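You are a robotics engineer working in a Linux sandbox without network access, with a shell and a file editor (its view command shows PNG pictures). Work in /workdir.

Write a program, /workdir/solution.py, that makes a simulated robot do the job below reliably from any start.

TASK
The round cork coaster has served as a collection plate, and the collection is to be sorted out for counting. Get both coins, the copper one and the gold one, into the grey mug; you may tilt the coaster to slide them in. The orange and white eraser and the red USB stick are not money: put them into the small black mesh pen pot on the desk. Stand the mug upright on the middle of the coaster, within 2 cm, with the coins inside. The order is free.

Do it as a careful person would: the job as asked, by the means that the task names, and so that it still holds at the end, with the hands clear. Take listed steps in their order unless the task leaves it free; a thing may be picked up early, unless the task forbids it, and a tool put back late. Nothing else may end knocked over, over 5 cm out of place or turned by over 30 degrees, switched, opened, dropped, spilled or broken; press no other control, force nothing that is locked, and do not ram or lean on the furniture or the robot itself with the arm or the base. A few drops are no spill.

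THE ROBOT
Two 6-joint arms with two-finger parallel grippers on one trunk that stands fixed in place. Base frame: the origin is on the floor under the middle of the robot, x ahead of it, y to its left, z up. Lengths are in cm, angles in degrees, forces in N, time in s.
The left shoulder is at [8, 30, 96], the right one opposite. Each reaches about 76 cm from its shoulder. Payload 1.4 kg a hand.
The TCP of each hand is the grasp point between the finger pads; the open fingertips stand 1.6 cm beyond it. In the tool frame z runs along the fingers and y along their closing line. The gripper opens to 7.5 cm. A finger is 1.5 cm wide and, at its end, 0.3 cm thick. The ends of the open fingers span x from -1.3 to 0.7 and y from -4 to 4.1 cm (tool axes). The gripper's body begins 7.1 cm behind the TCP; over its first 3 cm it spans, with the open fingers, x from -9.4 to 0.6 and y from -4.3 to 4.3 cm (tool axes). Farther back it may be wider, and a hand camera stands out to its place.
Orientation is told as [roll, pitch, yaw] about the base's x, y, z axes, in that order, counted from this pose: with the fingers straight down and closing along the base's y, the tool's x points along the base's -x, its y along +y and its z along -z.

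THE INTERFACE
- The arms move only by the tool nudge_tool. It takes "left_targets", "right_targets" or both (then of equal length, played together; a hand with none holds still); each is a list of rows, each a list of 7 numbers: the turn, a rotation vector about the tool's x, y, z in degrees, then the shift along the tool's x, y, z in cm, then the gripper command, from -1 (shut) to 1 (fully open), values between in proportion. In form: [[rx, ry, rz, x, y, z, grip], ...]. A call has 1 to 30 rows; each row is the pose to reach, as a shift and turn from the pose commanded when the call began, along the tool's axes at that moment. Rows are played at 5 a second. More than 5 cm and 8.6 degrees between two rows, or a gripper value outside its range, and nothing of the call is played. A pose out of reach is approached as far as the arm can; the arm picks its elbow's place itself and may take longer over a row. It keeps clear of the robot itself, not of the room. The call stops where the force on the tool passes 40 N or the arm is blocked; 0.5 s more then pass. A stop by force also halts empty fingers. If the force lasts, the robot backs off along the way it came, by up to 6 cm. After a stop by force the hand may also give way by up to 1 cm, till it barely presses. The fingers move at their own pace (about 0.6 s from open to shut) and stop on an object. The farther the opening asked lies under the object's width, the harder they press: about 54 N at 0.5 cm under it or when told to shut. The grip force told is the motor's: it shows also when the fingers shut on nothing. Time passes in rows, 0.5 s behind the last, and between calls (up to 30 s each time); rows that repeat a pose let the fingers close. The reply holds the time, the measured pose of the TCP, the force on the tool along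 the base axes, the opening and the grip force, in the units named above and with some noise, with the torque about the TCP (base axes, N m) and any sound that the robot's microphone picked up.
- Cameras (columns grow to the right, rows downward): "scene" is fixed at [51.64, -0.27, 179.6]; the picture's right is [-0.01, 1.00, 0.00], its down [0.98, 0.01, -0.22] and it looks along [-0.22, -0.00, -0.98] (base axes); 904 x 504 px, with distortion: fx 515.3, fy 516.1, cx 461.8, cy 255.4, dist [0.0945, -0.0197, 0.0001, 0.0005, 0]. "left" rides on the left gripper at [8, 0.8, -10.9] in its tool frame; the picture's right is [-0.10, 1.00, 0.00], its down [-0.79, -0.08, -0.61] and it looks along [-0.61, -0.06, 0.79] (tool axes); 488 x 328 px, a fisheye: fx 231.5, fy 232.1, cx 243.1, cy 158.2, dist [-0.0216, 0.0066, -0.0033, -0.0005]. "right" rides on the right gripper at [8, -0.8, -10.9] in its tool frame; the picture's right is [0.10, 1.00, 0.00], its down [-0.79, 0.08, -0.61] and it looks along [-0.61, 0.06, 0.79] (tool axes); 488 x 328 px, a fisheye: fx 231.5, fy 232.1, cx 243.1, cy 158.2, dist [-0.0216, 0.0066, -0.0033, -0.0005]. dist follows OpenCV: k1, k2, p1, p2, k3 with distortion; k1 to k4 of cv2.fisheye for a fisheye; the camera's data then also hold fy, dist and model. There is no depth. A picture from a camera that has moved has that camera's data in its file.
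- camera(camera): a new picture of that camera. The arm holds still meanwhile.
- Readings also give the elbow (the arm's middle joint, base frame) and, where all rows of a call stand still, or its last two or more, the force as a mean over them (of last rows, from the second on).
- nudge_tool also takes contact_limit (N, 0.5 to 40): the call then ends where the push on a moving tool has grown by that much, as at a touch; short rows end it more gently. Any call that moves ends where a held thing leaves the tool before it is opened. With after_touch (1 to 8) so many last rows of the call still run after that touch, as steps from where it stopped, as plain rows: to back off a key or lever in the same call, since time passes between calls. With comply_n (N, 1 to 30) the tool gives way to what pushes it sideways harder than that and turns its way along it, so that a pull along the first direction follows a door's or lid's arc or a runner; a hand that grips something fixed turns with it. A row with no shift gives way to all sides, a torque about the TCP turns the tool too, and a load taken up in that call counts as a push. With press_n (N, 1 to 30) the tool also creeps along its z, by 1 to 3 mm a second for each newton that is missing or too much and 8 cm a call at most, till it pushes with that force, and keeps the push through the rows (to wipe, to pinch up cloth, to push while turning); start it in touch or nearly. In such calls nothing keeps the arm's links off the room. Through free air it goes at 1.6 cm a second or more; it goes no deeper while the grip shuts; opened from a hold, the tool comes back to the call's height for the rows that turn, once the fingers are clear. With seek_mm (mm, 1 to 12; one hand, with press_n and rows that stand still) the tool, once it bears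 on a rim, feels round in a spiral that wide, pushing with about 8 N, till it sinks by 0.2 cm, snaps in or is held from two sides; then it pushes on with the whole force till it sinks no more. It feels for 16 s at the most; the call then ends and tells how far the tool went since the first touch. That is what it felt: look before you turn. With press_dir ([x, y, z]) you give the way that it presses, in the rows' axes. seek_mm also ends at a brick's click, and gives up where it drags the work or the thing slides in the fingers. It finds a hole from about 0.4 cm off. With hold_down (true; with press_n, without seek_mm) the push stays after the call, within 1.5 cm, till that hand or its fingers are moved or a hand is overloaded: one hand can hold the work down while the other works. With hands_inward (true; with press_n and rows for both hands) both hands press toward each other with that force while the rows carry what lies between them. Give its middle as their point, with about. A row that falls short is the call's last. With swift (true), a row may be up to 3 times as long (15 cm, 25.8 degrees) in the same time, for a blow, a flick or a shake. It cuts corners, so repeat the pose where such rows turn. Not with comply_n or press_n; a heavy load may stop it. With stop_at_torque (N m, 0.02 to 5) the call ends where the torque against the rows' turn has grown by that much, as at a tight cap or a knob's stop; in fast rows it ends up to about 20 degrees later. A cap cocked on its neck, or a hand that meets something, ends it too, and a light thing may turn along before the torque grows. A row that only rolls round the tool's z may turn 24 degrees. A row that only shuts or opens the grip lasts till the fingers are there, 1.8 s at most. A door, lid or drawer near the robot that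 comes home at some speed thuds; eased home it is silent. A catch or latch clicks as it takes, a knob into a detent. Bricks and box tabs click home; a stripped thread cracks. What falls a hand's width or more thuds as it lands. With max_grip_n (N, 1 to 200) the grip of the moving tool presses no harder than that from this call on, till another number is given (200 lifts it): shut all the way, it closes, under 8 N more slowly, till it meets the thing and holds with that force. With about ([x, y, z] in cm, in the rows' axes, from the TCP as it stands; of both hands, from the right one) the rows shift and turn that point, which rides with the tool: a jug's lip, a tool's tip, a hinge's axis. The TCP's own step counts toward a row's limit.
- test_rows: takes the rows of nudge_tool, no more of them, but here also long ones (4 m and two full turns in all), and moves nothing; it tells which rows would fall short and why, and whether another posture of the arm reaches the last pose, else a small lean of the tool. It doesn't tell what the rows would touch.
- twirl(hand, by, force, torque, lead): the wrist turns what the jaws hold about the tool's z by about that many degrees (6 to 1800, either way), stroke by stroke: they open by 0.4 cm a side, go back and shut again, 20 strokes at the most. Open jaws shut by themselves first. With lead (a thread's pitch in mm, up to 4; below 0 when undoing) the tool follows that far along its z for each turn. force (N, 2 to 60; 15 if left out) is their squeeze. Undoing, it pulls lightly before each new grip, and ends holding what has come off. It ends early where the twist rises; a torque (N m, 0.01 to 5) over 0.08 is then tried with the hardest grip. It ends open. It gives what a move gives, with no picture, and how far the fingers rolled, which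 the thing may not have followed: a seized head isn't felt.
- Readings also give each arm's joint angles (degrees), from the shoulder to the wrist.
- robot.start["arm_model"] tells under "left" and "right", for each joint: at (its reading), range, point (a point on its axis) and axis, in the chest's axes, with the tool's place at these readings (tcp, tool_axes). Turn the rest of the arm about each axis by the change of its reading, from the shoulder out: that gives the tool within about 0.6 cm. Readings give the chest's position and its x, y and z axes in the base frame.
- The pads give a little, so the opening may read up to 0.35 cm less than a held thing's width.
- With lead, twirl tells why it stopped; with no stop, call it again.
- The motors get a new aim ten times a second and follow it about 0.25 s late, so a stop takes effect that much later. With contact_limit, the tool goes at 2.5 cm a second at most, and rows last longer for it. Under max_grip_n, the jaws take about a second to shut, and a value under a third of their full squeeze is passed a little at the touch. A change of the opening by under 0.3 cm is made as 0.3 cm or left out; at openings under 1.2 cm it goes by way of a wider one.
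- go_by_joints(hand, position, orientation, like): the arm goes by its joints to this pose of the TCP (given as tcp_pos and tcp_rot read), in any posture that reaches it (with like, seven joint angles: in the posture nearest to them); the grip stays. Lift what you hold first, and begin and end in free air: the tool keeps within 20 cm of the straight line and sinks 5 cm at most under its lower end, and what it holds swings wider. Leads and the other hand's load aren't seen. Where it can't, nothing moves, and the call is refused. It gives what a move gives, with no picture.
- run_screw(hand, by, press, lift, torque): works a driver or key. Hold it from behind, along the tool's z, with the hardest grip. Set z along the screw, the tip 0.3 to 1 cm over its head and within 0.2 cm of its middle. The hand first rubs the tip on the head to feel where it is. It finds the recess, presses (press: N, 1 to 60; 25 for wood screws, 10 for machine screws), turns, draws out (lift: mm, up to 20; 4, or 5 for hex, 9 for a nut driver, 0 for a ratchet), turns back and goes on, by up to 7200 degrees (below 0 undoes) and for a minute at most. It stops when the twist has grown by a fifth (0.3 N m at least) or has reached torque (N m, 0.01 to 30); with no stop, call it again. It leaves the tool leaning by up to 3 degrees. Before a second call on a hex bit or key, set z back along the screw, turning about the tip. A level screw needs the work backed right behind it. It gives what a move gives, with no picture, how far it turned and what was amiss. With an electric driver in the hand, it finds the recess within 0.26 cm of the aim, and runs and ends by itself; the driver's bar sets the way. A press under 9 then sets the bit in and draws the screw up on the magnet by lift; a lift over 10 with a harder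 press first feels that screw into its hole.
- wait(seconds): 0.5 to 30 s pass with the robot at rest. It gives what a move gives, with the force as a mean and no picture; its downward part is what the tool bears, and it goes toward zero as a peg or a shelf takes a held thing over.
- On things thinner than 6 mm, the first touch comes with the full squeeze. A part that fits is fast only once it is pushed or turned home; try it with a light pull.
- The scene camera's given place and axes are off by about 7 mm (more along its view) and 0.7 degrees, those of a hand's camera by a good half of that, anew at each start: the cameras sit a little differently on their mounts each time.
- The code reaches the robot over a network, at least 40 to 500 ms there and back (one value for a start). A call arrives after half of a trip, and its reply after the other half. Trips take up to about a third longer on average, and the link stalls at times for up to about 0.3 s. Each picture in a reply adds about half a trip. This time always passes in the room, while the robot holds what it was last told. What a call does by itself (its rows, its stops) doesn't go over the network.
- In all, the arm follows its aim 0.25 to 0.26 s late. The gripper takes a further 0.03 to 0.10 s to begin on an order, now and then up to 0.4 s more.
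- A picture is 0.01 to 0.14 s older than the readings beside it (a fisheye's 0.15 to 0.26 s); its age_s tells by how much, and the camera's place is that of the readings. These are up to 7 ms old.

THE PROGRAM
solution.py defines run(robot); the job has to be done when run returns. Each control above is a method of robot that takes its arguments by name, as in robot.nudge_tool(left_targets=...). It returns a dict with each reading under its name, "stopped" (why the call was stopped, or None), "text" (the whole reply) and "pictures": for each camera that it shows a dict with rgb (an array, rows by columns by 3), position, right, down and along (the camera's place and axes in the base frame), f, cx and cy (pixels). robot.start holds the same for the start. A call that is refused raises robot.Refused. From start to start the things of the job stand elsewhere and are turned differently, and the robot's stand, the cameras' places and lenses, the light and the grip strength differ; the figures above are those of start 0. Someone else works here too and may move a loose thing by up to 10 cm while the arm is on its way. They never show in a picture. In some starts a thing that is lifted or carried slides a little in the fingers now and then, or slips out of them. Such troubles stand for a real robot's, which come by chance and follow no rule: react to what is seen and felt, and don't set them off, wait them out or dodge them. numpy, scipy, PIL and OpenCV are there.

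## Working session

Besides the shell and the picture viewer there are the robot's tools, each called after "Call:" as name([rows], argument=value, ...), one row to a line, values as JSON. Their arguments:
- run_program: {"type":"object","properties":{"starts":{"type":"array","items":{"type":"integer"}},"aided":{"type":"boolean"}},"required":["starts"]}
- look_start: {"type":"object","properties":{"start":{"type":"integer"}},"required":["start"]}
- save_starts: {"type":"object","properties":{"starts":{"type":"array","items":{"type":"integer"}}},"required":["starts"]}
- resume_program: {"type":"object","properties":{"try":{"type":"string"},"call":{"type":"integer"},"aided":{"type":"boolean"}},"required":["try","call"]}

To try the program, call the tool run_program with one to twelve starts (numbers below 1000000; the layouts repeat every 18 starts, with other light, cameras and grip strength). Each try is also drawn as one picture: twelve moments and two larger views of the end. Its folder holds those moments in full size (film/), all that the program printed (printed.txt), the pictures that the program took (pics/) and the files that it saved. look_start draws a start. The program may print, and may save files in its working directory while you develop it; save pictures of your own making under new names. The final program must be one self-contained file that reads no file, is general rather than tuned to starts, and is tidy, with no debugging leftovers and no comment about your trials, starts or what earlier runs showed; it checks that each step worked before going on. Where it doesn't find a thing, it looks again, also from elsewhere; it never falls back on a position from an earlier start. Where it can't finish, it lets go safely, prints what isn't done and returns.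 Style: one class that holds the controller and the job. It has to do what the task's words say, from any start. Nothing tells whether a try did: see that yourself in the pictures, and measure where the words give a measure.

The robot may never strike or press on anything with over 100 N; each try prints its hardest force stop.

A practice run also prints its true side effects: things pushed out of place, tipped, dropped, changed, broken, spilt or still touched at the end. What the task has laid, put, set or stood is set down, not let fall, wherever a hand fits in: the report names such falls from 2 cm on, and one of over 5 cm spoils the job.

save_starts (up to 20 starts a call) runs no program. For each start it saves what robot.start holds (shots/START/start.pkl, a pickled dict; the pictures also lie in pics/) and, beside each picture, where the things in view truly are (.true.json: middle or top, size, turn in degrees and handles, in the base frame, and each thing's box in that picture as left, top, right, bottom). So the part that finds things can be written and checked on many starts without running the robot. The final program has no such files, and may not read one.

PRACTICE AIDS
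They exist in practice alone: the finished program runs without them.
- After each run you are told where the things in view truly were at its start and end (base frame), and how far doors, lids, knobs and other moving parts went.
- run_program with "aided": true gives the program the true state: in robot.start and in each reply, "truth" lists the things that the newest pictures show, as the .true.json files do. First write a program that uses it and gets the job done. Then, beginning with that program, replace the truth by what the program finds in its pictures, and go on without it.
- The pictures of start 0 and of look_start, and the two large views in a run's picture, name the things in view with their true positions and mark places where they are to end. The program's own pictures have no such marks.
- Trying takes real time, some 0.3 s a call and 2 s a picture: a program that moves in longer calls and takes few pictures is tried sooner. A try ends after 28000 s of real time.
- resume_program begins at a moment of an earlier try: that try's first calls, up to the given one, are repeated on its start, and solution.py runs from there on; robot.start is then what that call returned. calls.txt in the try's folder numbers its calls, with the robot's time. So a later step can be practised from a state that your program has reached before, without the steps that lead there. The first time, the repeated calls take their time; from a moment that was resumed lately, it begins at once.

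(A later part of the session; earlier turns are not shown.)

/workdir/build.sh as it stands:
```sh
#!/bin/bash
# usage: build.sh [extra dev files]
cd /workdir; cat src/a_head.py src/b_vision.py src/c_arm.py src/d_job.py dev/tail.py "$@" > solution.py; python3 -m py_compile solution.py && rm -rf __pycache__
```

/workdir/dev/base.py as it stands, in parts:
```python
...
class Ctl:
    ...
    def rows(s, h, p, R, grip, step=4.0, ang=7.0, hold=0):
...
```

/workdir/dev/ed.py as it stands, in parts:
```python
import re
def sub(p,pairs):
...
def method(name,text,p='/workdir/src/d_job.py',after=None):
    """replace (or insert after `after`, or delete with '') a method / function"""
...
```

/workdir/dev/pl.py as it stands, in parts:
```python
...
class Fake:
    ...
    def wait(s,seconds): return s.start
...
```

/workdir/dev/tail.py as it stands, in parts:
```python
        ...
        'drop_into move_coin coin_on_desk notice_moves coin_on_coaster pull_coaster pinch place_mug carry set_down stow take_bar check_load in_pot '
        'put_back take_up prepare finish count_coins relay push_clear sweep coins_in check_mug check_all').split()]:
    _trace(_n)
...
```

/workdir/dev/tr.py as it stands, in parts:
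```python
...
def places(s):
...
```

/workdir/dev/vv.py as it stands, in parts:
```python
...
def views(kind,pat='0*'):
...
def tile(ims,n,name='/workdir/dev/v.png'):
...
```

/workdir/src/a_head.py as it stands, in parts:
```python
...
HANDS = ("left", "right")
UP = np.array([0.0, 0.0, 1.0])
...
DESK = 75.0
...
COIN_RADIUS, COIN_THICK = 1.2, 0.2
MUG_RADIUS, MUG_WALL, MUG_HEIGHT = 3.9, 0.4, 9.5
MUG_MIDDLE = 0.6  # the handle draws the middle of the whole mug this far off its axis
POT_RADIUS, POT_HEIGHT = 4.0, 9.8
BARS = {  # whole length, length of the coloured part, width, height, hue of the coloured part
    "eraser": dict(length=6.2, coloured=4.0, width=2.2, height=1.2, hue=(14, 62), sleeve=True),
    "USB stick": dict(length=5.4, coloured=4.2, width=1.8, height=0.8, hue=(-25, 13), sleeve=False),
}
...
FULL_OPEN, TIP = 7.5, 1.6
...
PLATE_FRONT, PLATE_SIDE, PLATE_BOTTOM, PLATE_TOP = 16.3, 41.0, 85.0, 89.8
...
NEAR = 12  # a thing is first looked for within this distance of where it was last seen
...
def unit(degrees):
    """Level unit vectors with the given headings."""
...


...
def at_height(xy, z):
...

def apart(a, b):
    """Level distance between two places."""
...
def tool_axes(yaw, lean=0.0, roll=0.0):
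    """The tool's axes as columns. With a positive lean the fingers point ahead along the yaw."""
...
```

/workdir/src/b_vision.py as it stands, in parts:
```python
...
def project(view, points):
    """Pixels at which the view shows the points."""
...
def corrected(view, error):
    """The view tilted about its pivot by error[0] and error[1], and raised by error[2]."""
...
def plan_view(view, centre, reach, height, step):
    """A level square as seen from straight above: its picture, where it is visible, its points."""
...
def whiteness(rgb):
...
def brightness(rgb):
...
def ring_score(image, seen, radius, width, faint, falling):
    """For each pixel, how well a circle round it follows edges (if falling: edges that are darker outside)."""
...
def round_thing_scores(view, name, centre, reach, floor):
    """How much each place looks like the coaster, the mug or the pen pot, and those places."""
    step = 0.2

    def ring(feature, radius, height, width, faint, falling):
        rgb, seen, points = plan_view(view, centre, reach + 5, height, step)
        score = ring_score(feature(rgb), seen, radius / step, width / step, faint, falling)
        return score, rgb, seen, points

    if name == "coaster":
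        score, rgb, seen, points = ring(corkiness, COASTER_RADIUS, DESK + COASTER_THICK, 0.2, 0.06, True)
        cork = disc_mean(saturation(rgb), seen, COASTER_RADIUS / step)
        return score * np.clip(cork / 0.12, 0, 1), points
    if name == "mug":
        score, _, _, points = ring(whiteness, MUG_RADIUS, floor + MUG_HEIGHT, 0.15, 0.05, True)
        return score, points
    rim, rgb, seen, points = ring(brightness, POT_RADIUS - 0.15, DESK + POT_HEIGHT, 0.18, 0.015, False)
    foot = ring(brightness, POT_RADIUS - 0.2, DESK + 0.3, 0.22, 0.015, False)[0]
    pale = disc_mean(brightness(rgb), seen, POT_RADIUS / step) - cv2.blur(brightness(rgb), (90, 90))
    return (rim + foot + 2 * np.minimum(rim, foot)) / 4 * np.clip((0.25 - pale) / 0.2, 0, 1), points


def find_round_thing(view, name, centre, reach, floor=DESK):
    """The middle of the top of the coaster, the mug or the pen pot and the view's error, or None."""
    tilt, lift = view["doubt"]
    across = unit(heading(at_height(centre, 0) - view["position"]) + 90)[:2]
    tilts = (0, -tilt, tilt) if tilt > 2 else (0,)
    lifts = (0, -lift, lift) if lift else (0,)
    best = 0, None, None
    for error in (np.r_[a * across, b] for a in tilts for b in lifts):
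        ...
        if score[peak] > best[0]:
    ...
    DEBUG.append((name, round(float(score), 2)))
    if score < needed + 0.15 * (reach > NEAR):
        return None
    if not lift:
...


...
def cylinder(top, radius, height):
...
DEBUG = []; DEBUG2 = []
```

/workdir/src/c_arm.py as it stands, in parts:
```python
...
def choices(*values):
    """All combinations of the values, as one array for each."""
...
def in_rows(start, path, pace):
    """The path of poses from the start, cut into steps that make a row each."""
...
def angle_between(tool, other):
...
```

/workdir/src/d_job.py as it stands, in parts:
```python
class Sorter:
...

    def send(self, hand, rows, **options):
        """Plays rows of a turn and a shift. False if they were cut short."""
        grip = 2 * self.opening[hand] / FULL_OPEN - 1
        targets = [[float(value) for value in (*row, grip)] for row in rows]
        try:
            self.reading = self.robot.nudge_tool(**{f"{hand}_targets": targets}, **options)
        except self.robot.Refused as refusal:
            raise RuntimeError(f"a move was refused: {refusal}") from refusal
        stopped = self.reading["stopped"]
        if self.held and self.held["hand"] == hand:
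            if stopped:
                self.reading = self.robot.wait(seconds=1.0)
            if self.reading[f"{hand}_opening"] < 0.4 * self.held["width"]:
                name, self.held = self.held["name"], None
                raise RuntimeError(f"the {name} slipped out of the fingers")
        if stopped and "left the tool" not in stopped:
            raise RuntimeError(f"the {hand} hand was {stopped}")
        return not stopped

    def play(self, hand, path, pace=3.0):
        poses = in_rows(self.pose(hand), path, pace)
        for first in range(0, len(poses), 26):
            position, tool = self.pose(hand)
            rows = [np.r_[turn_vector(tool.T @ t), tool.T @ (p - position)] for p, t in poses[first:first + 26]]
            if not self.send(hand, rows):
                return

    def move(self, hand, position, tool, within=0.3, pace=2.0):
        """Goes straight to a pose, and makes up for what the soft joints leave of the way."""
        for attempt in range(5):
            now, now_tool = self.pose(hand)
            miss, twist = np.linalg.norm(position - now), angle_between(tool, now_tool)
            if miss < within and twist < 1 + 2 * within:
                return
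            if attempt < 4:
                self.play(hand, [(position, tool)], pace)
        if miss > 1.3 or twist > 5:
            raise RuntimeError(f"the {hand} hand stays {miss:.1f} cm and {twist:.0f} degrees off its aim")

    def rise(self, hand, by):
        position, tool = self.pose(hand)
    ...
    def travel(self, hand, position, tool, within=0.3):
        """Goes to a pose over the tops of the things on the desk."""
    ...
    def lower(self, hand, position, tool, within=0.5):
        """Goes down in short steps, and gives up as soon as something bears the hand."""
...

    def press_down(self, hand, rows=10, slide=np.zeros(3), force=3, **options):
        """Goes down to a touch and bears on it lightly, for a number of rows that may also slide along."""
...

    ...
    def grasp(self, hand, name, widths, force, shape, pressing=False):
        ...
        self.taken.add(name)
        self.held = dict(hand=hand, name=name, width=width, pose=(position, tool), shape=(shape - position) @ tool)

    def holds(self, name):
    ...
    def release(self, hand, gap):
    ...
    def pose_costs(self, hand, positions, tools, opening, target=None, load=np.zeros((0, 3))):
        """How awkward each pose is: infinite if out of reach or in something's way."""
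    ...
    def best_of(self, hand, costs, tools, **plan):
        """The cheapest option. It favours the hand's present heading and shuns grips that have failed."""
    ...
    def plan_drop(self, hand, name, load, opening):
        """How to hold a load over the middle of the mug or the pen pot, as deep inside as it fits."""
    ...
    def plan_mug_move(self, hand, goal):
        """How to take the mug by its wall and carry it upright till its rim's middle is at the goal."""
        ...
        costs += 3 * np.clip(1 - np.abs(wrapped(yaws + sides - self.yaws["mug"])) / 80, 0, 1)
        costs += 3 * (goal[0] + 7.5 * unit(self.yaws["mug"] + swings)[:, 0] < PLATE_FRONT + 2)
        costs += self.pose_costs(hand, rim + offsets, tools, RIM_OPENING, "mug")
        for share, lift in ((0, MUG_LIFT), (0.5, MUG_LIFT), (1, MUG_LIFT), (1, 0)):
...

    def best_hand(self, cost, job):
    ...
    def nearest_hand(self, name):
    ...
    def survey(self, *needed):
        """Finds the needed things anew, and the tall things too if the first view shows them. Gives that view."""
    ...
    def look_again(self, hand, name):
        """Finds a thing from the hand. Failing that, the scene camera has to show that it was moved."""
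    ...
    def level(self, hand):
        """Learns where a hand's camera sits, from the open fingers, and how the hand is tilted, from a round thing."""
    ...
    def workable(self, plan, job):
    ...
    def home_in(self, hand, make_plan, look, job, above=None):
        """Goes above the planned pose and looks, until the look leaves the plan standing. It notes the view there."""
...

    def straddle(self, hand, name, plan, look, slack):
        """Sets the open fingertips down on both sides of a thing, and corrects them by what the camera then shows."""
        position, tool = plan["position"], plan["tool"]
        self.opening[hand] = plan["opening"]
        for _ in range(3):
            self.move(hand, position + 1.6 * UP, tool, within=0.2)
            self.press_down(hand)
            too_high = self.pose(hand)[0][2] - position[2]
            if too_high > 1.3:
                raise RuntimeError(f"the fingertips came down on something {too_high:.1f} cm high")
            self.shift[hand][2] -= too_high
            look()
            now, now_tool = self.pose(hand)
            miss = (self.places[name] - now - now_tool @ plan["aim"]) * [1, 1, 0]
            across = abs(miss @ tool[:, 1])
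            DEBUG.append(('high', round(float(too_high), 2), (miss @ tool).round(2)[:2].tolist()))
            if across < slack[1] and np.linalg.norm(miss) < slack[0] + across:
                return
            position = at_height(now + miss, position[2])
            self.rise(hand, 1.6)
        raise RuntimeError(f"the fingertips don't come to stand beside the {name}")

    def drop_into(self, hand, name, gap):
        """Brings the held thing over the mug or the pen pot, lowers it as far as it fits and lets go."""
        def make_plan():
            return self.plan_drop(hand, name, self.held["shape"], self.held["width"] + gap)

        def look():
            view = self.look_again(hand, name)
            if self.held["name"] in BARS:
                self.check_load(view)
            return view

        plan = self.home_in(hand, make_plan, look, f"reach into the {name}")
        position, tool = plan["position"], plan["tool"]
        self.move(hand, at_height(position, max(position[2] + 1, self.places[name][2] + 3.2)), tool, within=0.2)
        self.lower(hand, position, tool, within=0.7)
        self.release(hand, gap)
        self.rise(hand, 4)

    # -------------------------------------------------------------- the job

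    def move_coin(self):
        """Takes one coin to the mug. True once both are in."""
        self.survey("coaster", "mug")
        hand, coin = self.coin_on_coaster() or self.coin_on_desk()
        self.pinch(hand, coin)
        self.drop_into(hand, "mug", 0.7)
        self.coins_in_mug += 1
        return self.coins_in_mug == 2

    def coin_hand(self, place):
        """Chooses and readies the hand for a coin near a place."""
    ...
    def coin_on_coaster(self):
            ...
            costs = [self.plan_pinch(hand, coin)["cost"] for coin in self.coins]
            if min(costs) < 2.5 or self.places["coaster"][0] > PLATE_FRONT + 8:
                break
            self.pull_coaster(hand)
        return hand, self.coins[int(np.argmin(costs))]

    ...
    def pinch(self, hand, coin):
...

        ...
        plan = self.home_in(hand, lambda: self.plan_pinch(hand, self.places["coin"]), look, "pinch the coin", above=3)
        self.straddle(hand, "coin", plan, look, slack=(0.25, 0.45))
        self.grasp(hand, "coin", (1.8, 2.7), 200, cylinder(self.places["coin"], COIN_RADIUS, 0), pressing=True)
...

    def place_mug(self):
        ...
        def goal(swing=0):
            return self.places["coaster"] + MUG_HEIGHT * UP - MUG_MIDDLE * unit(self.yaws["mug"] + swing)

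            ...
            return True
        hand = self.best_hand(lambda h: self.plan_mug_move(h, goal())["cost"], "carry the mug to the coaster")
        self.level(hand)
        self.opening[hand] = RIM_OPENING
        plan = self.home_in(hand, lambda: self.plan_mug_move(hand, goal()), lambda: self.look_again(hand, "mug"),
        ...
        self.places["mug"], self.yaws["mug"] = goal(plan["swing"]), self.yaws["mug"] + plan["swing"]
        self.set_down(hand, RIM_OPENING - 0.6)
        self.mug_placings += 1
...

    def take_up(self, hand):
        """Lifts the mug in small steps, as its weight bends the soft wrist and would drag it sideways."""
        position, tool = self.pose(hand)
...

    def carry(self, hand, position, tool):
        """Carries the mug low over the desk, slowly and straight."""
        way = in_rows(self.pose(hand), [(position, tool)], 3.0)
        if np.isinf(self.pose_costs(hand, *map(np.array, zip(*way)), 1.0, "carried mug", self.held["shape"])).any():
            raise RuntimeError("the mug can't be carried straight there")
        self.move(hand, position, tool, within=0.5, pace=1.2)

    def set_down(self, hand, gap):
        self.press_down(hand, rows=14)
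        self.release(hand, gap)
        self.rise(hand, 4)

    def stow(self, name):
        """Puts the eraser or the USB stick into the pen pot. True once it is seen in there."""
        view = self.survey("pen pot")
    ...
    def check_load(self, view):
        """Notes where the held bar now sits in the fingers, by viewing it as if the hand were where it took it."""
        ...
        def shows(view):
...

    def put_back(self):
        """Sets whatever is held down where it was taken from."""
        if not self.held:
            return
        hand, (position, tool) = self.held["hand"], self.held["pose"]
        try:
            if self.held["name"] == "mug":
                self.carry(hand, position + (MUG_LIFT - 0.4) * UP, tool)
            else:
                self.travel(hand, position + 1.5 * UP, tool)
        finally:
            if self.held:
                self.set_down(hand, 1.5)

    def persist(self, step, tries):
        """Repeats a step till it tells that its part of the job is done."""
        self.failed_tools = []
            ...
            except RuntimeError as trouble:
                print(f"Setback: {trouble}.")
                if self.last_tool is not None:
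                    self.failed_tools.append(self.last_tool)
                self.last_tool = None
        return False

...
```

Call:
resume_program(try="013_start3", call=158, aided=true)

```text
start 3: the program crashed; ended at 206 s after 1 calls; force stops 0; side effects: mug is still touched; picture: runs/015_start3/film.png
truly, at the start (base frame, cm): coin middle [25.4, 3.6, 75.7], turned -144.0 degrees; mug middle [41.2, -4.3, 79.7], turned -45.0 degrees; coin middle [22.1, 1.2, 75.7], turned -144.0 degrees; eraser middle [50.6, -7.1, 75.6], turned -142.0 degrees; pen pot middle [61.9, -24.1, 79.9], turned 95.0 degrees; red usb stick middle [45.9, -22.6, 75.4], turned 143.0 degrees; coaster top [24.0, 2.0, 75.6], turned -144.0 degrees; buckle watch strap middle [39.2, 20.6, 75.2], turned to 0.9 degrees (shut -20.0, open 75.0); blue phone middle [29.5, 30.2, 75.4], turned 56.0 degrees; phone charging disc middle [56.0, 35.5, 88.1], turned to -0.0 degrees (shut 0.0, open 73.0); smart watch middle [43.1, 17.0, 75.5], turned 47.0 degrees; charging stand middle [58.9, 34.6, 81.7], turned -34.0 degrees; long watch strap middle [47.9, 12.5, 75.2], turned to 0.8 degrees (shut -20.0, open 75.0); pen middle [44.8, 9.4, 75.5], turned -43.0 degrees; control key middle [57.0, 14.9, 77.6], slid to -0.0 (shut 0.0, open 0.4); caps lock key middle [60.1, 17.2, 77.7], slid to -0.0 (shut 0.0, open 0.4)
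truly, at the end (base frame, cm): coin middle [39.7, -2.6, 76.1], turned -165.0 degrees; mug middle [41.2, -3.1, 80.0], turned -50.0 degrees; coin middle [40.0, -2.7, 76.3], turned -157.0 degrees; eraser middle [50.6, -7.1, 75.6], turned -142.0 degrees; pen pot middle [61.9, -24.1, 79.9], turned 95.0 degrees; red usb stick middle [45.9, -22.6, 75.4], turned 143.0 degrees; coaster top [24.1, 1.7, 75.6], turned -144.0 degrees; pen middle [44.8, 9.4, 75.5], turned -43.0 degrees; long watch strap middle [47.9, 12.5, 75.2], turned to 0.8 degrees (shut -20.0, open 75.0); coaster middle [24.1, 1.7, 75.3], turned -144.0 degrees; earbud case lid middle [56.9, 0.4, 77.1], turned to -0.0 degrees (shut 0.0, open 105.0); smart watch middle [43.1, 17.0, 75.5], turned 47.0 degrees; earbud case middle [56.9, 0.4, 75.8], turned -53.0 degrees; buckle watch strap middle [39.2, 20.6, 75.2], turned to 0.9 degrees (shut -20.0, open 75.0); control key middle [57.0, 14.9, 77.6], slid to -0.0 (shut 0.0, open 0.4); system key middle [58.6, 13.2, 77.6], slid to -0.0 (shut 0.0, open 0.4)
truly, parts that move: buckle watch strap turns from -20 (shut) to 75 (open) degrees: 0.9 at the start, 0.9 to 0.9 on the way, 0.9 at the end; phone charging disc turns from 0 (shut) to 73 (open) degrees: -0 at the start, -0 to -0 on the way, -0 at the end; long watch strap turns from -20 (shut) to 75 (open) degrees: 0.8 at the start, 0.8 to 0.8 on the way, 0.8 at the end; control key slides from 0 (shut) to 4 (open) mm: -0 at the start, -0 to -0 on the way, -0 at the end; caps lock key slides from 0 (shut) to 4 (open) mm: -0 at the start, -0 to -0 on the way, -0 at the end; earbud case lid turns from 0 (shut) to 105 (open) degrees: -0 at the start, -0 to -0 on the way, -0 at the end; system key slides from 0 (shut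) to 4 (open) mm: -0 at the start, -0 to -0 on the way, -0 at the end
start 206.0 [39.6, 0.36, 87.68] [2.7, -2.3, -2.5] 1.22 0.2 [{'centre': [41.5, -2.2, 80.0], 'yaw': -44.0, 'tilt': 21, 'foot_top_z': [73.1, 86.9]}]
Traceback (most recent call last):
  File "solution.py", line 7, in run
    r=robot.camera(camera='left'); show(r,'left')
                                   ~~~~^^^^^^^^^^
  File "solution.py", line 3, in show
    print(tag, r['clock'], r['left_tcp_pos'], r['left_wrist_force'], r['left_opening'], r['left_gripper_force'], [ {k:t[k] for k in ('centre','yaw','tilt','foot_top_z')} for t in r.get('truth',{}).get('things',[]) if t['name']=='mug'] if isinstance(r.get('truth'),dict) else [ {k:t.get(k) for k in ('centre','yaw','tilt','foot_top_z')} for t in r.get('truth',[]) if t['name']=='mug'])
               ~^^^^^^^^^
KeyError: 'clock'
```

```bash
cd /workdir; grep -n '!!!' runs/013_start[347]/log.txt | cut -c1-120 | grep -v carried; n=$(grep '!!!' runs/013_start4/log.txt | sed 's/\[ *\([0-9]*\).*/\1/'); ./lg 013_start4 $((n-10)) $n -m | cut -c1-160; for n in $(grep '!!!' runs/013_start7/log.txt | sed 's/\[ *\([0-9]*\).*/\1/'); do ./lg 013_start7 $((n-5)) $((n+4)) -m | cut -c1-160; echo; done;  n=$(grep '!!! the right' runs/013_start3/log.txt | sed 's/\[ *\([0-9]*\).*/\1/'); ./lg 013_start3 $((n-5)) $n -m | cut -c1-160
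```

```text
runs/013_start3/log.txt:148:[ 89   116]     !!! the fingertips don't come to stand beside the coin
runs/013_start3/log.txt:263:[160   212]    !!! the mug slipped out of the fingers
runs/013_start3/log.txt:648:[378   544]     !!! the right hand doesn't see the pen pot
runs/013_start4/log.txt:261:[153   162]     !!! the right hand stays 1.5 cm and 2 degrees off its aim
runs/013_start7/log.txt:85:[ 46    58]     !!! the left hand doesn't see the mug
runs/013_start7/log.txt:222:[126   175]     !!! the left hand doesn't see the mug
143 . r 2r  -> [60.3,-0.2,85.5] [13.8,-35.8,-30.6] w=3.9 F=[-11.5,-6.8,-0.7]
144 . r 2r  -> [60.0,-0.4,83.8] [11.8,-34.6,-29.4] w=3.9 F=[2.9,2.4,0.6]
145 . r 2r  -> [59.5,-0.6,80.1] [10.0,-33.8,-28.3] w=3.9 F=[11.8,7.8,-1.7]
146 . r 1r  -> [59.8,-0.6,80.9] [12.1,-34.7,-29.5] w=3.9 F=[-7.2,-5.0,-1.1]
147 notice_moves eraser pen pot mug => ()  [(1.4,[68.5,10.3]),(1.44,[68.5,10.3]),(mug,0.87)]
149 <right> eraser: [62.1,0.9,75.6] 339.00 sh[1.6,1.3,-0.9] [(0.52,[62.1,1.1])]
149 workable {[61.5,1.0,76.8] width=2.20 right cost=1.79 y-21/l32/r6} take the eraser =>
149 straddle right eraser {[61.5,1.0,76.8] width=2.20 right cost=1.79 y-21/l32/r6} f (0.90,0.70)
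150 . r 2r  -> [60.5,0.2,81.4] [14.5,-32.8,-25.4] w=3.9 F=[-0.1,1.1,0.7]
151 . r 2r  -> [59.9,-0.2,78.9] [11.6,-30.8,-23.9] w=3.9 F=[-10.7,-6.3,1.4]
152 . r 1r  -> [59.8,-0.4,78.8] [11.2,-30.7,-23.7] w=3.9 F=[-2.0,0.2,-1.4]
153 . r 1r  -> [59.4,-0.7,78.0] [10.4,-30.1,-23.4] w=3.9 F=[9.9,6.6,-1.5]
153 !!! the right hand stays 1.5 cm and 2 degrees off its aim
153 stow eraser
153 survey pen pot
153 travel right [41.5,-29.0,87.6] y-0/l-1/r-5 within=1.00
41 . l 3r  -> [24.6,-4.6,78.3] [2.0,0.5,-98.9] w=2.29 F=[-0.2,-0.7,-3.1]
42 . l 3r  -> [25.0,-5.5,81.0] [3.4,-2.0,-98.7] w=2.29 F=[3.2,-6.8,-1.4]
42 drop_into left mug 0.70
42 home_in left f f reach into the mug
42 workable {[37.2,4.1,83.6] left cost=-0.76 y-100/l20/r0} reach into the mug =>
42 travel left [37.2,4.1,90.0] y-100/l20/r0 within=0.90
43 . l 11r  -> [36.9,3.1,90.8] [2.9,-20.6,-100.6] w=2.29 F=[4.6,-4.5,1.3]
44 notice_moves mug pen pot mug => ()  [(mug,0.37),(pen pot,0.67)]
46 <left> mug: NO  [(mug,0.46)]
46 !!! the left hand doesn't see the mug
46 travel left [24.7,-4.3,78.7] y-99/l1/r1
47 . l 6r  -> [25.2,-5.3,91.0] [3.2,-2.7,-99.5] w=2.29 F=[-3.0,6.9,-2.1]
47 lower left [24.7,-4.3,78.7] y-99/l1/r1 within=2.00
48 . l 2r  -> [25.1,-5.6,89.4] [3.3,-1.7,-98.6] w=2.29 F=[-0.6,2.9,0.2]
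49 . l 2r  -> [24.9,-5.4,87.6] [3.1,-1.0,-98.7] w=2.29 F=[1.2,-0.6,1.0]
50 . l 2r  -> [24.9,-5.3,85.7] [3.2,-1.3,-98.6] w=2.29 F=[0.1,-0.6,1.1]

121 . l 3r  -> [28.7,-2.7,78.3] [1.7,-0.4,-92.5] w=2.3 F=[0.4,-1.2,-3.0]
122 . l 2r  -> [28.9,-3.0,80.6] [2.3,-1.4,-92.5] w=2.3 F=[-0.4,-0.6,-2.9]
122 drop_into left mug 0.70
122 home_in left f f reach into the mug
122 workable {[36.6,4.4,83.4] left cost=-0.56 y-70/l10/r0} reach into the mug =>
122 travel left [36.6,4.4,90.0] y-70/l10/r0 within=0.90
123 . l 13r  -> [36.7,3.6,90.8] [2.5,-12.7,-70.9] w=2.3 F=[2.8,-3.3,1.8]
124 notice_moves mug pen pot mug => ()  [(mug,0.33),(pen pot,0.67)]
126 <left> mug: NO  [(mug,0.6)]
126 !!! the left hand doesn't see the mug
126 travel left [28.6,-2.4,78.7] y-92/l0/r-0
127 . l 8r  -> [28.8,-3.2,90.9] [2.3,-3.0,-91.8] w=2.3 F=[-4.6,8.9,-1.6]
127 lower left [28.6,-2.4,78.7] y-92/l0/r-0 within=2.00
128 . l 2r  -> [29.1,-3.4,89.5] [2.4,-1.7,-92.3] w=2.3 F=[0.3,1.1,1.6]
129 . l 2r  -> [29.3,-3.4,87.8] [2.6,-2.0,-92.4] w=2.3 F=[1.4,-1.9,1.9]
130 . l 2r  -> [29.1,-3.2,86.1] [2.6,-1.5,-92.5] w=2.3 F=[1.7,-0.6,1.8]

373 . r 3r  -> [45.8,-22.1,77.3] [2.5,-10.3,58.2] w=1.73 F=[-0.4,-0.8,-2.2]
374 . r 2r  -> [46.7,-22.1,79.7] [0.4,-11.9,58.6] w=1.72 F=[-1.6,-0.4,-1.0]
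374 drop_into right pen pot 0.90
374 home_in right f f reach into the pen pot
374 workable {[62.6,-22.8,84.5] right cost=-0.23 y52/l30/r0} reach into the pen pot =>
374 travel right [62.6,-22.8,90.0] y54/l32/r-3 within=0.90
375 . r 17r  -> [61.8,-24.0,90.6] [-2.2,-30.9,53.6] w=1.72 F=[-7.4,1.1,-1.4]
376 notice_moves pen pot pen pot mug => ()  [(mug,0.92),(pen pot,0.39)]
378 <right> pen pot: NO  [(pen pot,0.36)]
378 !!! the right hand doesn't see the pen pot
378 travel right [47.2,-20.7,78.1] y59/l12/r0
```

```bash
cd /workdir; cat > dev/t2.py <<'E'
from vv import *
ims=[]
for e in views(('mug','pen pot'),'013*'):
    if e['tag'] not in ('013/7:46','013/7:126','013/3:378'): continue
    v=e['view']; im=np.clip(v['rgb'],0,255).astype(np.uint8).copy(); im[v['clear']<.5]=im[v['clear']<.5]//2+np.uint8([40,0,0])
    n=e['args'][0]; c=e['places'][n]
    for p in project(v,cylinder(c,3.9,0)): cv2.circle(im,p.astype(int).tolist(),1,(0,255,0),-1)
    ims.append(im)
tile(ims,3)
E
python3 dev/t2.py
```

```text
(no output)
```

View /workdir/dev/v.png

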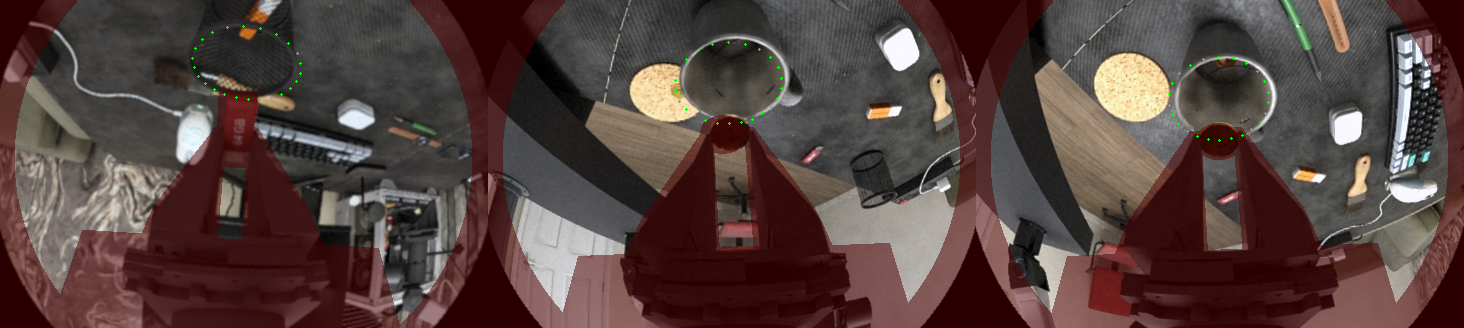

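```bash
cd /workdir; python3 - <<'E'
import pickle,numpy as np
st,rec=pickle.load(open('runs/013_start4/rec.pkl','rb'))
for n in range(143,155):
    k,kw,r=rec[n-1]
    if k=='nudge_tool': print(n,np.round(kw['right_targets'][-1],1).tolist(),r['right_tcp_pos'],r['right_tcp_rot'],r['right_joint angles'],[l for l in r['text'].split('\n') if not l.startswith(('left_','right_','chest','clock','right joints'))])
E
cat > dev/t3.py <<'E'
from vv import *
name=sys.argv[1]; rows=[]
for e in views((name,),sys.argv[2]):
    v=e['view']; c=e['places'].get(name)
    if c is None: continue
    floor=c[2]-9.5 if name=='mug' else DESK
    out=[]
    for var in eval(sys.argv[3]):
        best=None
        for b in (0,-.6,.6):
            w=corrected(v,[0,0,b])
            if var=='cur': sc,pts=round_thing_scores(w,name,c,12,floor)
            else:
                rgb,seen,pts=plan_view(w,c,17,c[2],.2)
                if var=='both': sc=(ring_score(whiteness(rgb),seen,3.9/.2,.75,.05,True)+ring_score(whiteness(rgb),seen,3.7/.2,.9,.03,False))/2
                if var=='line': sc=ring_score(whiteness(rgb),seen,3.7/.2,.9,.03,False)
                if var=='ridge': sc=(ring_score(whiteness(rgb),seen,3.9/.2,.75,.04,True)-ring_score(whiteness(rgb),seen,3.45/.2,.75,.04,True))/2
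                if var=='faint': sc=ring_score(whiteness(rgb),seen,3.9/.2,.75,.025,True)
                if var=='rim': sc=ring_score(brightness(rgb),seen,3.85/.2,.9,.015,False)
            best=sc if best is None else np.maximum(best,sc)
        d=np.linalg.norm((pts-c)[...,:2],axis=-1); i=np.unravel_index(np.where(d<3.5,best,-1).argmax(),d.shape); p=pts[i]; dp=np.linalg.norm((pts-p)[...,:2],axis=-1)
        out+=[best[i],best[(dp>1.5)&(dp<4)].max(),best[dp>=4].max()]
    rows.append((e['tag'],out))
rows.sort(key=lambda r:r[1][0])
for t,o in rows[:12]: print(t,np.round(o,2))
A=np.array([r[1] for r in rows]); print(len(A)); print(np.percentile(A,[2,10,50,90,100],axis=0).round(2))
E
python3 dev/t3.py mug '01[23]*' "('cur','both','line','ridge','faint')"; python3 dev/t3.py 'pen pot' '01[23]*' "('cur','rim')"
```

```text
143 [0.3, 0.7, -0.5, 0.8, -0.0, 1.5, 0.0] [60.34, -0.19, 85.54] [13.8, -35.8, -30.6] [31.9, 69.4, 0.0, 29.3, 50.3, 113.1, 51.5] []
144 [1.1, 1.2, -0.6, 1.3, -0.6, 1.2, 0.0] [60.01, -0.36, 83.77] [11.8, -34.6, -29.4] [31.8, 71.8, 0.0, 27.7, 51.5, 112.9, 51.5] []
145 [-0.2, -0.2, 0.0, 1.0, -0.3, 1.4, 0.0] [59.51, -0.64, 80.1] [10.0, -33.8, -28.3] [31.9, 72.2, 0.0, 34.6, 45.9, 112.9, 51.5] []
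146 [-1.4, -1.1, 0.8, -0.6, 0.3, -0.3, 0.0] [59.75, -0.55, 80.92] [12.1, -34.7, -29.5] [31.8, 69.3, 0.0, 39.3, 42.2, 112.8, 51.5] []
150 [-2.8, 4.4, -3.8, 0.9, 0.1, 1.4, 0.0] [60.54, 0.18, 81.41] [14.5, -32.8, -25.4] [30.6, 71.1, 0.0, 34.8, 42.5, 107.1, 46.9] []
151 [1.9, 1.8, -0.7, 1.5, -0.9, 1.4, 0.0] [59.88, -0.19, 78.87] [11.6, -30.8, -23.9] [30.6, 74.8, 0.0, 31.8, 44.9, 107.0, 46.9] []
152 [-0.2, -0.4, 0.1, -0.3, -0.1, -0.3, 0.0] [59.85, -0.37, 78.84] [11.2, -30.7, -23.7] [30.5, 74.9, 0.0, 31.6, 45.4, 107.0, 46.9] []
153 [-0.5, -0.6, 0.2, -0.3, 0.1, -0.4, 0.0] [59.35, -0.71, 78.01] [10.4, -30.1, -23.4] [30.5, 73.5, 0.0, 35.9, 43.4, 107.0, 46.9] []
154 [4.2, 31.2, -20.2, 0.2, -33.2, -17.8, 0.0] [40.14, -31.24, 87.91] [-0.3, -1.5, -0.2] [-1.7, 26.7, 0.0, 94.5, 57.3, 90.2, -1.5] []
012/2:8 [0.32 0.31 0.89 0.25 0.25 0.85 0.27 0.2  0.87 0.16 0.15 0.7  0.45 0.42
 0.94]
013/7:46 [0.41 0.39 0.46 0.51 0.35 0.38 0.76 0.43 0.43 0.56 0.17 0.25 0.45 0.47
 0.53]
013/7:126 [0.6  0.28 0.51 0.65 0.16 0.43 0.82 0.4  0.43 0.7  0.18 0.23 0.64 0.37
 0.58]
013/7:88 [0.63 0.35 0.52 0.66 0.21 0.42 0.8  0.42 0.41 0.72 0.13 0.24 0.69 0.44
 0.58]
013/3:126 [0.67 0.39 0.56 0.69 0.28 0.53 0.79 0.43 0.63 0.68 0.14 0.24 0.73 0.48
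 0.62]
012/8:80 [0.69 0.42 0.61 0.69 0.4  0.48 0.82 0.43 0.38 0.67 0.14 0.34 0.77 0.49
 0.63]
012/8:126 [0.73 0.29 0.6  0.75 0.3  0.54 0.82 0.52 0.51 0.7  0.24 0.24 0.76 0.4
 0.62]
013/4:92 [0.74 0.35 0.65 0.75 0.28 0.54 0.88 0.43 0.6  0.73 0.12 0.28 0.77 0.46
 0.71]
012/14:44 [0.78 0.37 0.44 0.75 0.26 0.41 0.81 0.43 0.51 0.73 0.16 0.22 0.84 0.48
 0.54]
013/3:245 [0.79 0.33 0.45 0.75 0.39 0.38 0.78 0.51 0.36 0.71 0.16 0.31 0.85 0.43
 0.55]
013/4:51 [0.79 0.34 0.61 0.77 0.25 0.53 0.88 0.47 0.6  0.72 0.19 0.28 0.82 0.43
 0.66]
012/14:96 [0.79 0.3  0.5  0.76 0.32 0.48 0.79 0.52 0.49 0.73 0.12 0.23 0.85 0.41
 0.56]
44
[[0.4  0.22 0.42 0.48 0.18 0.34 0.69 0.31 0.37 0.5  0.11 0.22 0.45 0.27
  0.53]
 [0.68 0.24 0.45 0.69 0.22 0.37 0.79 0.37 0.39 0.64 0.12 0.23 0.74 0.32
  0.54]
 [0.83 0.33 0.57 0.81 0.33 0.48 0.84 0.47 0.5  0.71 0.16 0.26 0.87 0.42
  0.63]
 [0.9  0.45 0.69 0.87 0.47 0.61 0.88 0.61 0.61 0.75 0.22 0.31 0.94 0.52
  0.75]
 [0.94 0.56 0.89 0.9  0.61 0.85 0.89 0.79 0.87 0.76 0.27 0.7  0.96 0.66
  0.94]]
013/3:378 [0.36 0.19 0.29 0.63 0.35 0.62]
013/5:200 [0.37 0.32 0.25 0.64 0.48 0.56]
013/1:209 [0.39 0.21 0.33 0.69 0.33 0.76]
013/6:290 [0.39 0.21 0.27 0.67 0.39 0.58]
013/1:161 [0.44 0.23 0.28 0.74 0.34 0.78]
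012/14:172 [0.44 0.28 0.22 0.68 0.36 0.7 ]
013/4:232 [0.45 0.21 0.24 0.73 0.37 0.52]
012/2:182 [0.46 0.32 0.22 0.71 0.32 0.54]
013/7:238 [0.47 0.28 0.26 0.79 0.34 0.63]
013/1:156 [0.47 0.3  0.28 0.7  0.31 0.81]
013/5:157 [0.48 0.37 0.25 0.68 0.31 0.6 ]
012/8:255 [0.49 0.44 0.27 0.73 0.4  0.57]
20
[[0.36 0.17 0.21 0.63 0.3  0.51]
 [0.38 0.2  0.22 0.64 0.31 0.53]
 [0.48 0.3  0.26 0.7  0.35 0.61]
 [0.53 0.38 0.32 0.73 0.43 0.77]
 [0.57 0.46 0.33 0.79 0.48 0.81]]
```

```bash
cd /workdir; cat > /tmp/e2.py <<'E'
import sys; sys.path.insert(0,'/workdir/dev')
from ed import *
method('send','''
    def send(self, hand, rows, **options):
        """Plays rows of a turn and a shift. False if they were cut short."""
        grip = 2 * self.opening[hand] / FULL_OPEN - 1
        targets = [[float(value) for value in (*row, grip)] for row in rows]
        try:
            self.reading = self.robot.nudge_tool(**{f"{hand}_targets": targets}, **options)
        except self.robot.Refused as refusal:
            raise RuntimeError(f"a move was refused: {refusal}") from refusal
        stopped = self.reading["stopped"]
        if self.held and self.held["hand"] == hand and (stopped or not self.grip_is_firm()):
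            self.mind_slip(hand)
        if stopped and "left the tool" not in stopped:
            raise RuntimeError(f"the {hand} hand was {stopped}")
        return not stopped

    def grip_is_firm(self):
        hand, width = self.held["hand"], self.held["width"]
        return self.reading[f"{hand}_gripper_force"] > 4 and abs(self.reading[f"{hand}_opening"] - width) < 0.25

    def mind_slip(self, hand):
        """Holds still till a slipping thing has come to rest, and tells whether the fingers still have it."""
        self.reading = self.robot.wait(seconds=1.5)
        name, width = self.held["name"], self.reading[f"{hand}_opening"]
        if width < 0.3 * self.held["width"] + 0.1:
            self.held = None
            raise RuntimeError(f"the {name} slipped out of the fingers")
        self.held["width"] = width
        if name == "mug" and not self.held["landing"]:
            raise RuntimeError("the mug slid in the fingers")
''')
method('move','''
    def move(self, hand, position, tool, within=0.3, pace=2.0):
        """Goes straight to a pose, and makes up for what the soft joints leave of the way."""
        for attempt in range(5):
            now, now_tool = self.pose(hand)
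            aside, above, twist = apart(now, position), abs(now[2] - position[2]), angle_between(tool, now_tool)
            if aside < within and above < max(within, 0.6) and twist < 1 + 2 * within:
                return
            if attempt < 4:
                self.play(hand, [(position, tool)], pace)
        if aside > 1.3 or above > 2 or twist > 5:
            raise RuntimeError(f"the {hand} hand stays {max(aside, above):.1f} cm and {twist:.0f} degrees off its aim")
''')
method('press_down','''
    def press_down(self, hand, rows, slide=np.zeros(3), force=4, **options):
        """Bears down lightly for a number of rows, which may also slide along."""
        tool = self.pose(hand)[1]
        steps = [np.r_[0, 0, 0, tool.T @ slide * (k + 1) / rows] for k in range(rows)]
        self.send(hand, steps, press_n=force, press_dir=(-tool.T @ UP).tolist(), **options)

    def touch_down(self, hand):
        """Goes down gently till the hand sinks no more."""
        for rows in (9, 4, 4, 4, 4):
            height = self.pose(hand)[0][2]
            self.press_down(hand, rows, force=4 if rows > 4 else 5)
            if rows == 4 and height - self.pose(hand)[0][2] < 0.12:
                return
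''')
sub(J,[("""        self.held = dict(hand=hand, name=name, width=width, pose=(position, tool), shape=(shape - position) @ tool)
""","""        self.held = dict(hand=hand, name=name, width=width, pose=(position, tool), shape=(shape - position) @ tool,
                         landing=False)
""")])
method('straddle','''
    def straddle(self, hand, name, plan, look, slack):
        """Sets the open fingertips down on both sides of a thing, and corrects them by what the camera then shows.

        The slack is how far they may stand off along the fingers' faces and along their closing line.
        """
        position, tool = plan["position"], plan["tool"]
        self.opening[hand] = plan["opening"]
        for attempt in range(4):
            self.move(hand, position + 1.6 * UP, tool, within=0.2)
            above = self.pose(hand)[0]
            self.touch_down(hand)
            drift, too_high = self.pose(hand)[0] - above, self.pose(hand)[0][2] - position[2]
            if too_high > 1.3:
                raise RuntimeError(f"the fingertips came down on something {too_high:.1f} cm high")
            self.shift[hand][2] -= too_high
            look()
            now, now_tool = self.pose(hand)
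            miss = (self.places[name] - now - now_tool @ plan["aim"]) * [1, 1, 0]
            across = abs(miss @ tool[:, 1])
            along = np.linalg.norm(miss - (miss @ tool[:, 1]) * tool[:, 1])
            DEBUG.append(('high', round(float(too_high), 2), (miss @ tool).round(2)[:2].tolist()))
            if along < slack[0] + 0.05 * attempt and across < slack[1]:
                return
            position = at_height(now + miss - 0.7 * drift, position[2])
            self.rise(hand, 1.6)
        raise RuntimeError(f"the fingertips don't come to stand beside the {name}")
''')
method('drop_into','''
    def drop_into(self, hand, name, gap):
        """Lets the held thing go inside the mug or the pen pot. After a setback it reaches in another way."""
        for attempt in range(3):
            try:
                self.reach_into(hand, name, gap)
                break
            except RuntimeError as trouble:
                if not self.held or attempt == 2:
                    raise
                self.note_setback(trouble)
        self.release(hand, gap)
        self.rise(hand, 4)

    def reach_into(self, hand, name, gap):
        """Brings the held thing over the mug or the pen pot and lowers it as far as it fits."""
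        def make_plan():
            return self.plan_drop(hand, name, self.held["shape"], self.held["width"] + gap)

        def look():
            view = self.look_again(hand, name)
            if self.held["name"] in BARS:
                self.check_load(view)
            return view

        plan = self.home_in(hand, make_plan, look, f"reach into the {name}")
        position, tool = plan["position"], plan["tool"]
        self.move(hand, at_height(position, max(position[2] + 1, self.places[name][2] + 3.2)), tool, within=0.2)
        self.lower(hand, position, tool, within=0.7)
''')
method('pull_coaster','''
    def coaster_is_cramped(self, hand):
        return self.places["coaster"][0] - self.shift[hand][0] < PLATE_FRONT + 8

    def pull_coaster(self, hand):
        """Draws the coaster a little way out from under the robot's plate with the fingertips."""
        coaster, pull = self.places["coaster"], np.array([3.0, 0, 0])
        ways, yaws, leans = choices(np.arange(-60, 61, 15), np.arange(-90, 91, 15), [0, -15, -30])
        spots, tools = coaster + 3 * unit(ways), tool_axes(yaws, leans)
        positions = spots - tools @ [0, 0, TIP]
        costs = (ways / 60) ** 2 - leans / 40
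        costs += sum(self.pose_costs(hand, positions + shift, tools, 1.5) for shift in (0, pull, 6 * UP))
        for coin in self.coins:
            costs += 5 * (np.linalg.norm(spots - coin, axis=1) < COIN_RADIUS + 1.5)
        plan = self.workable(self.best_of(hand, costs, tools, position=positions), "pull the coaster clear")
        self.opening[hand] = 1.5
        self.travel(hand, plan["position"] + 1.6 * UP, plan["tool"])
        self.touch_down(hand)
        self.press_down(hand, rows=12, slide=pull)
        self.rise(hand, 3)
        self.survey("coaster")
''')
sub(J,[("""            if min(costs) < 2.5 or self.places["coaster"][0] > PLATE_FRONT + 8:
""","""            if min(costs) < 2.5 or not self.coaster_is_cramped(hand):
"""),
("slack=(0.25, 0.45))","slack=(0.3, 0.45))"),
("""        costs += 3 * (goal[0] + 7.5 * unit(self.yaws["mug"] + swings)[:, 0] < PLATE_FRONT + 2)
""","""        room = goal[0] - self.shift[hand][0] - PLATE_FRONT
        costs += 3 * (room + 7.5 * unit(self.yaws["mug"] + swings)[:, 0] < 2) + (np.inf if room < MUG_RADIUS + 1 else 0)
"""),
("""        hand = self.best_hand(lambda h: self.plan_mug_move(h, goal())["cost"], "carry the mug to the coaster")
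        self.level(hand)
""","""        if all(np.isinf(self.plan_mug_move(h, goal())["cost"]) and self.coaster_is_cramped(h) for h in HANDS):
            hand = self.nearest_hand("coaster")
            self.level(hand)
            self.pull_coaster(hand)
        hand = self.best_hand(lambda h: self.plan_mug_move(h, goal())["cost"], "carry the mug to the coaster")
        self.level(hand)
"""),
("""                print(f"Setback: {trouble}.")
                if self.last_tool is not None:
                    self.failed_tools.append(self.last_tool)
                self.last_tool = None
""","""                self.note_setback(trouble)
"""),
("""    def persist(self, step, tries):
""","""    def note_setback(self, trouble):
        print(f"Setback: {trouble}.")
        if self.last_tool is not None:
            self.failed_tools.append(self.last_tool)
        self.last_tool = None

    def persist(self, step, tries):
"""),
("""        self.coins_in_mug += 1
""","""        self.coins, self.coins_in_mug = [], self.coins_in_mug + 1
"""),
])
method('carry','''
    def carry(self, hand, position, tool):
        """Carries the mug low over the desk, in short steps, so that a mug that has slid down isn't dragged."""
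        way = in_rows(self.pose(hand), [(position, tool)], 3.0)
        if np.isinf(self.pose_costs(hand, *map(np.array, zip(*way)), 1.0, "carried mug", self.held["shape"])).any():
            raise RuntimeError("the mug can't be carried straight there")
        for pose in way:
            self.play(hand, [pose], 1.2)
            if self.pose(hand)[0][2] > pose[0][2] + 1.3:
                raise RuntimeError("the hand has lost the mug's weight")
        self.move(hand, position, tool, within=0.5, pace=1.2)
''')
method('set_down','''
    def set_down(self, hand, gap):
        self.held["landing"] = True
        self.touch_down(hand)
        self.release(hand, gap)
        self.rise(hand, 4)
''')
method('put_back','''
    def put_back(self):
        """Sets a held mug down on the spot, and any other held thing where it was taken from."""
        if not self.held:
            return
        hand, (position, tool) = self.held["hand"], self.held["pose"]
        try:
            if not self.holds("mug"):
                self.travel(hand, position + 1.5 * UP, tool)
        finally:
            if self.held:
                self.set_down(hand, 3 if self.holds("mug") else 1.5)
''')
sub(V,[("""        score, _, _, points = ring(whiteness, MUG_RADIUS, floor + MUG_HEIGHT, 0.15, 0.05, True)
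        return score, points
""","""        outer, _, _, points = ring(whiteness, MUG_RADIUS, floor + MUG_HEIGHT, 0.15, 0.045, True)
        if view["model"] != "fisheye":
            return outer, points
        inner = ring(whiteness, MUG_RADIUS - MUG_WALL - 0.05, floor + MUG_HEIGHT, 0.15, 0.045, True)[0]
        return 0.7 * (outer - inner), points  # from near by, the rim shows as a bright line
"""),
("""    if score < needed + 0.15 * (reach > NEAR):
""","""    if reach > NEAR:
        needed += 0.15
    elif lift and place is not None and apart(place, centre) < 3:
        needed -= 0.08
    if score < needed:
""")])
sub('/workdir/dev/tail.py',[("put_back take_up","put_back take_up mind_slip touch_down reach_into")])
sub('/workdir/lg',[("'put_back','press_down'","'put_back','press_down','touch_down','reach_into'")])
E
python3 /tmp/e2.py && ./build.sh; cat dev/vs.py | head -30; grep -n "mug_placings\|goal(" src/d_job.py
```

```text
# scene detector test on saved starts, with the arm masks
import sys; sys.path.insert(0,'/workdir/dev')
from pl import *
D={}
for s in range(54):
    S=setup(s); P=dict(S.places); Y=dict(S.yaws); v=S.view('scene'); off=find_round_thing(v,'coaster',P['coaster'],5)[0]-P['coaster']; o=[]
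    for n in BARS:
        DEBUG.clear(); r=find_bar(v,n,WORK_MIDDLE,WORK_REACH)
        me=min([d[0] for d in DEBUG if apart(d[1],P[n])<=4.5],default=9); oth=min([d for d in DEBUG if apart(d[1],P[n])>4.5],default=(9,0))
        D.setdefault(n,[]).append((me,oth[0]))
        if me>.8 or oth[0]<1.15: print(s,n,me,oth)
    for n in ('coaster','mug','pen pot'):
        sc,pts=round_thing_scores(v,n,WORK_MIDDLE,WORK_REACH,DESK); d=np.linalg.norm((pts-P[n]-off)[...,:2],axis=-1)
        me,oth,near=sc[d<3].max(),sc[d>9].max(),sc[(d>3)&(d<13)].max()
        D.setdefault(n,[]).append((me,oth,near))
        if me<.55 or oth>.4 and n!='mug' or oth>.62: print(s,n,round(me,2),round(oth,2),pts[d>9][sc[d>9].argmax()].round())
for n in D: print(n,np.percentile(D[n],[0,5,50,95,100],axis=0).round(2).T.tolist())
20:        self.coins_in_mug = self.mug_placings = 0
665:        def goal(swing=0):
669:        if apart(self.places["mug"], goal()) < (0.8 if self.mug_placings < 3 else 1.2):
671:        if all(np.isinf(self.plan_mug_move(h, goal())["cost"]) and self.coaster_is_cramped(h) for h in HANDS):
675:        hand = self.best_hand(lambda h: self.plan_mug_move(h, goal())["cost"], "carry the mug to the coaster")
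678:        plan = self.home_in(hand, lambda: self.plan_mug_move(hand, goal()), lambda: self.look_again(hand, "mug"),
688:            before = goal(plan["swing"])
692:            if apart(before, goal(plan["swing"])) < 2:
694:        self.move(hand, goal(plan["swing"]) + offset + 1.5 * UP, tool, within=0.2)
695:        self.places["mug"], self.yaws["mug"] = goal(plan["swing"]), self.yaws["mug"] + plan["swing"]
697:        self.mug_placings += 1
```

```bash
cd /workdir; cat > /tmp/e3.py <<'E'
import sys; sys.path.insert(0,'/workdir/dev')
from ed import *
sub(J,[("""        if apart(self.places["mug"], goal()) < (0.8 if self.mug_placings < 3 else 1.2):
            return True
""","""        if self.mug_is_centred():
            return True
"""),
("""    def take_up(self, hand):
""","""    def mug_is_centred(self):
        \"\"\"Whether the mug's foot is on the coaster's middle. At first its outline with the handle has to be, too.\"\"\"
        mug, coaster = self.places["mug"], self.places["coaster"]
        outline = mug + MUG_OUTLINE_SHIFT * unit(self.yaws["mug"])
        return apart(mug, coaster) < 1.4 and (apart(outline, coaster) < 1.9 or self.mug_placings > 1)

    def take_up(self, hand):
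"""),
("""MUG_HEIGHT * UP - MUG_MIDDLE * unit(self.yaws["mug"] + swing)""","""MUG_HEIGHT * UP - MUG_OUTLINE_SHIFT / 3 * unit(self.yaws["mug"] + swing)""")])
sub(H,[("MUG_MIDDLE = 0.6  # the handle draws the middle of the whole mug this far off its axis","MUG_OUTLINE_SHIFT = 1.9  # the handle draws the middle of the mug's outline this far off its axis")])
E
python3 /tmp/e3.py && ./build.sh; cat > dev/t4.py <<'E'
from vv import *
for name in ('mug','pen pot','coaster'):
  rows=[]
  for e in views((name,),sys.argv[1]):
    v=e['view']; c=e['places'].get(name)
    if c is None: continue
    DEBUG.clear(); r=find_round_thing(v,name,c,12,c[2]-9.5 if name=='mug' else DESK)
    rows.append((DEBUG[0][1],e['tag'],r and round(apart(r[0],c),1),DEBUG[1][1] if len(DEBUG)>1 else None))
  rows.sort(); print(name,len(rows),rows[:5],[r for r in rows if r[2] is None or r[2]>2.5])
E
python3 dev/t4.py '01[23]*'
```

```text
mug 44 [(0.78, '013/7:46', 0.7, 0.63), (0.84, '012/2:96', 0.2, 0.76), (0.87, '013/1:8', 0.1, 0.51), (0.87, '013/3:293', 0.2, 0.89), (0.9, '012/2:43', 0.3, 0.7)] [(0.96, '012/2:8', 16.1, 0.93)]
pen pot 20 [(0.36, '013/3:378', 0.5, 0.34), (0.37, '013/5:200', 1.3, 0.37), (0.39, '013/1:209', 0.6, 0.47), (0.39, '013/6:290', 0.4, 0.38), (0.44, '012/14:172', 0.3, 0.34)] []
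coaster 78 [(0.74, '012/14:125', 0.5, 0.43), (0.74, '013/7:198', 0.5, 0.43), (0.75, '013/3:57', 0.4, 0.73), (0.82, '013/4:124', 0.6, 0.46), (0.84, '012/2:107', 0.1, 0.47)] [(0.95, '013/4:9', 2.6, 1.0), (0.95, '013/6:22', 2.6, 1.0)]
```

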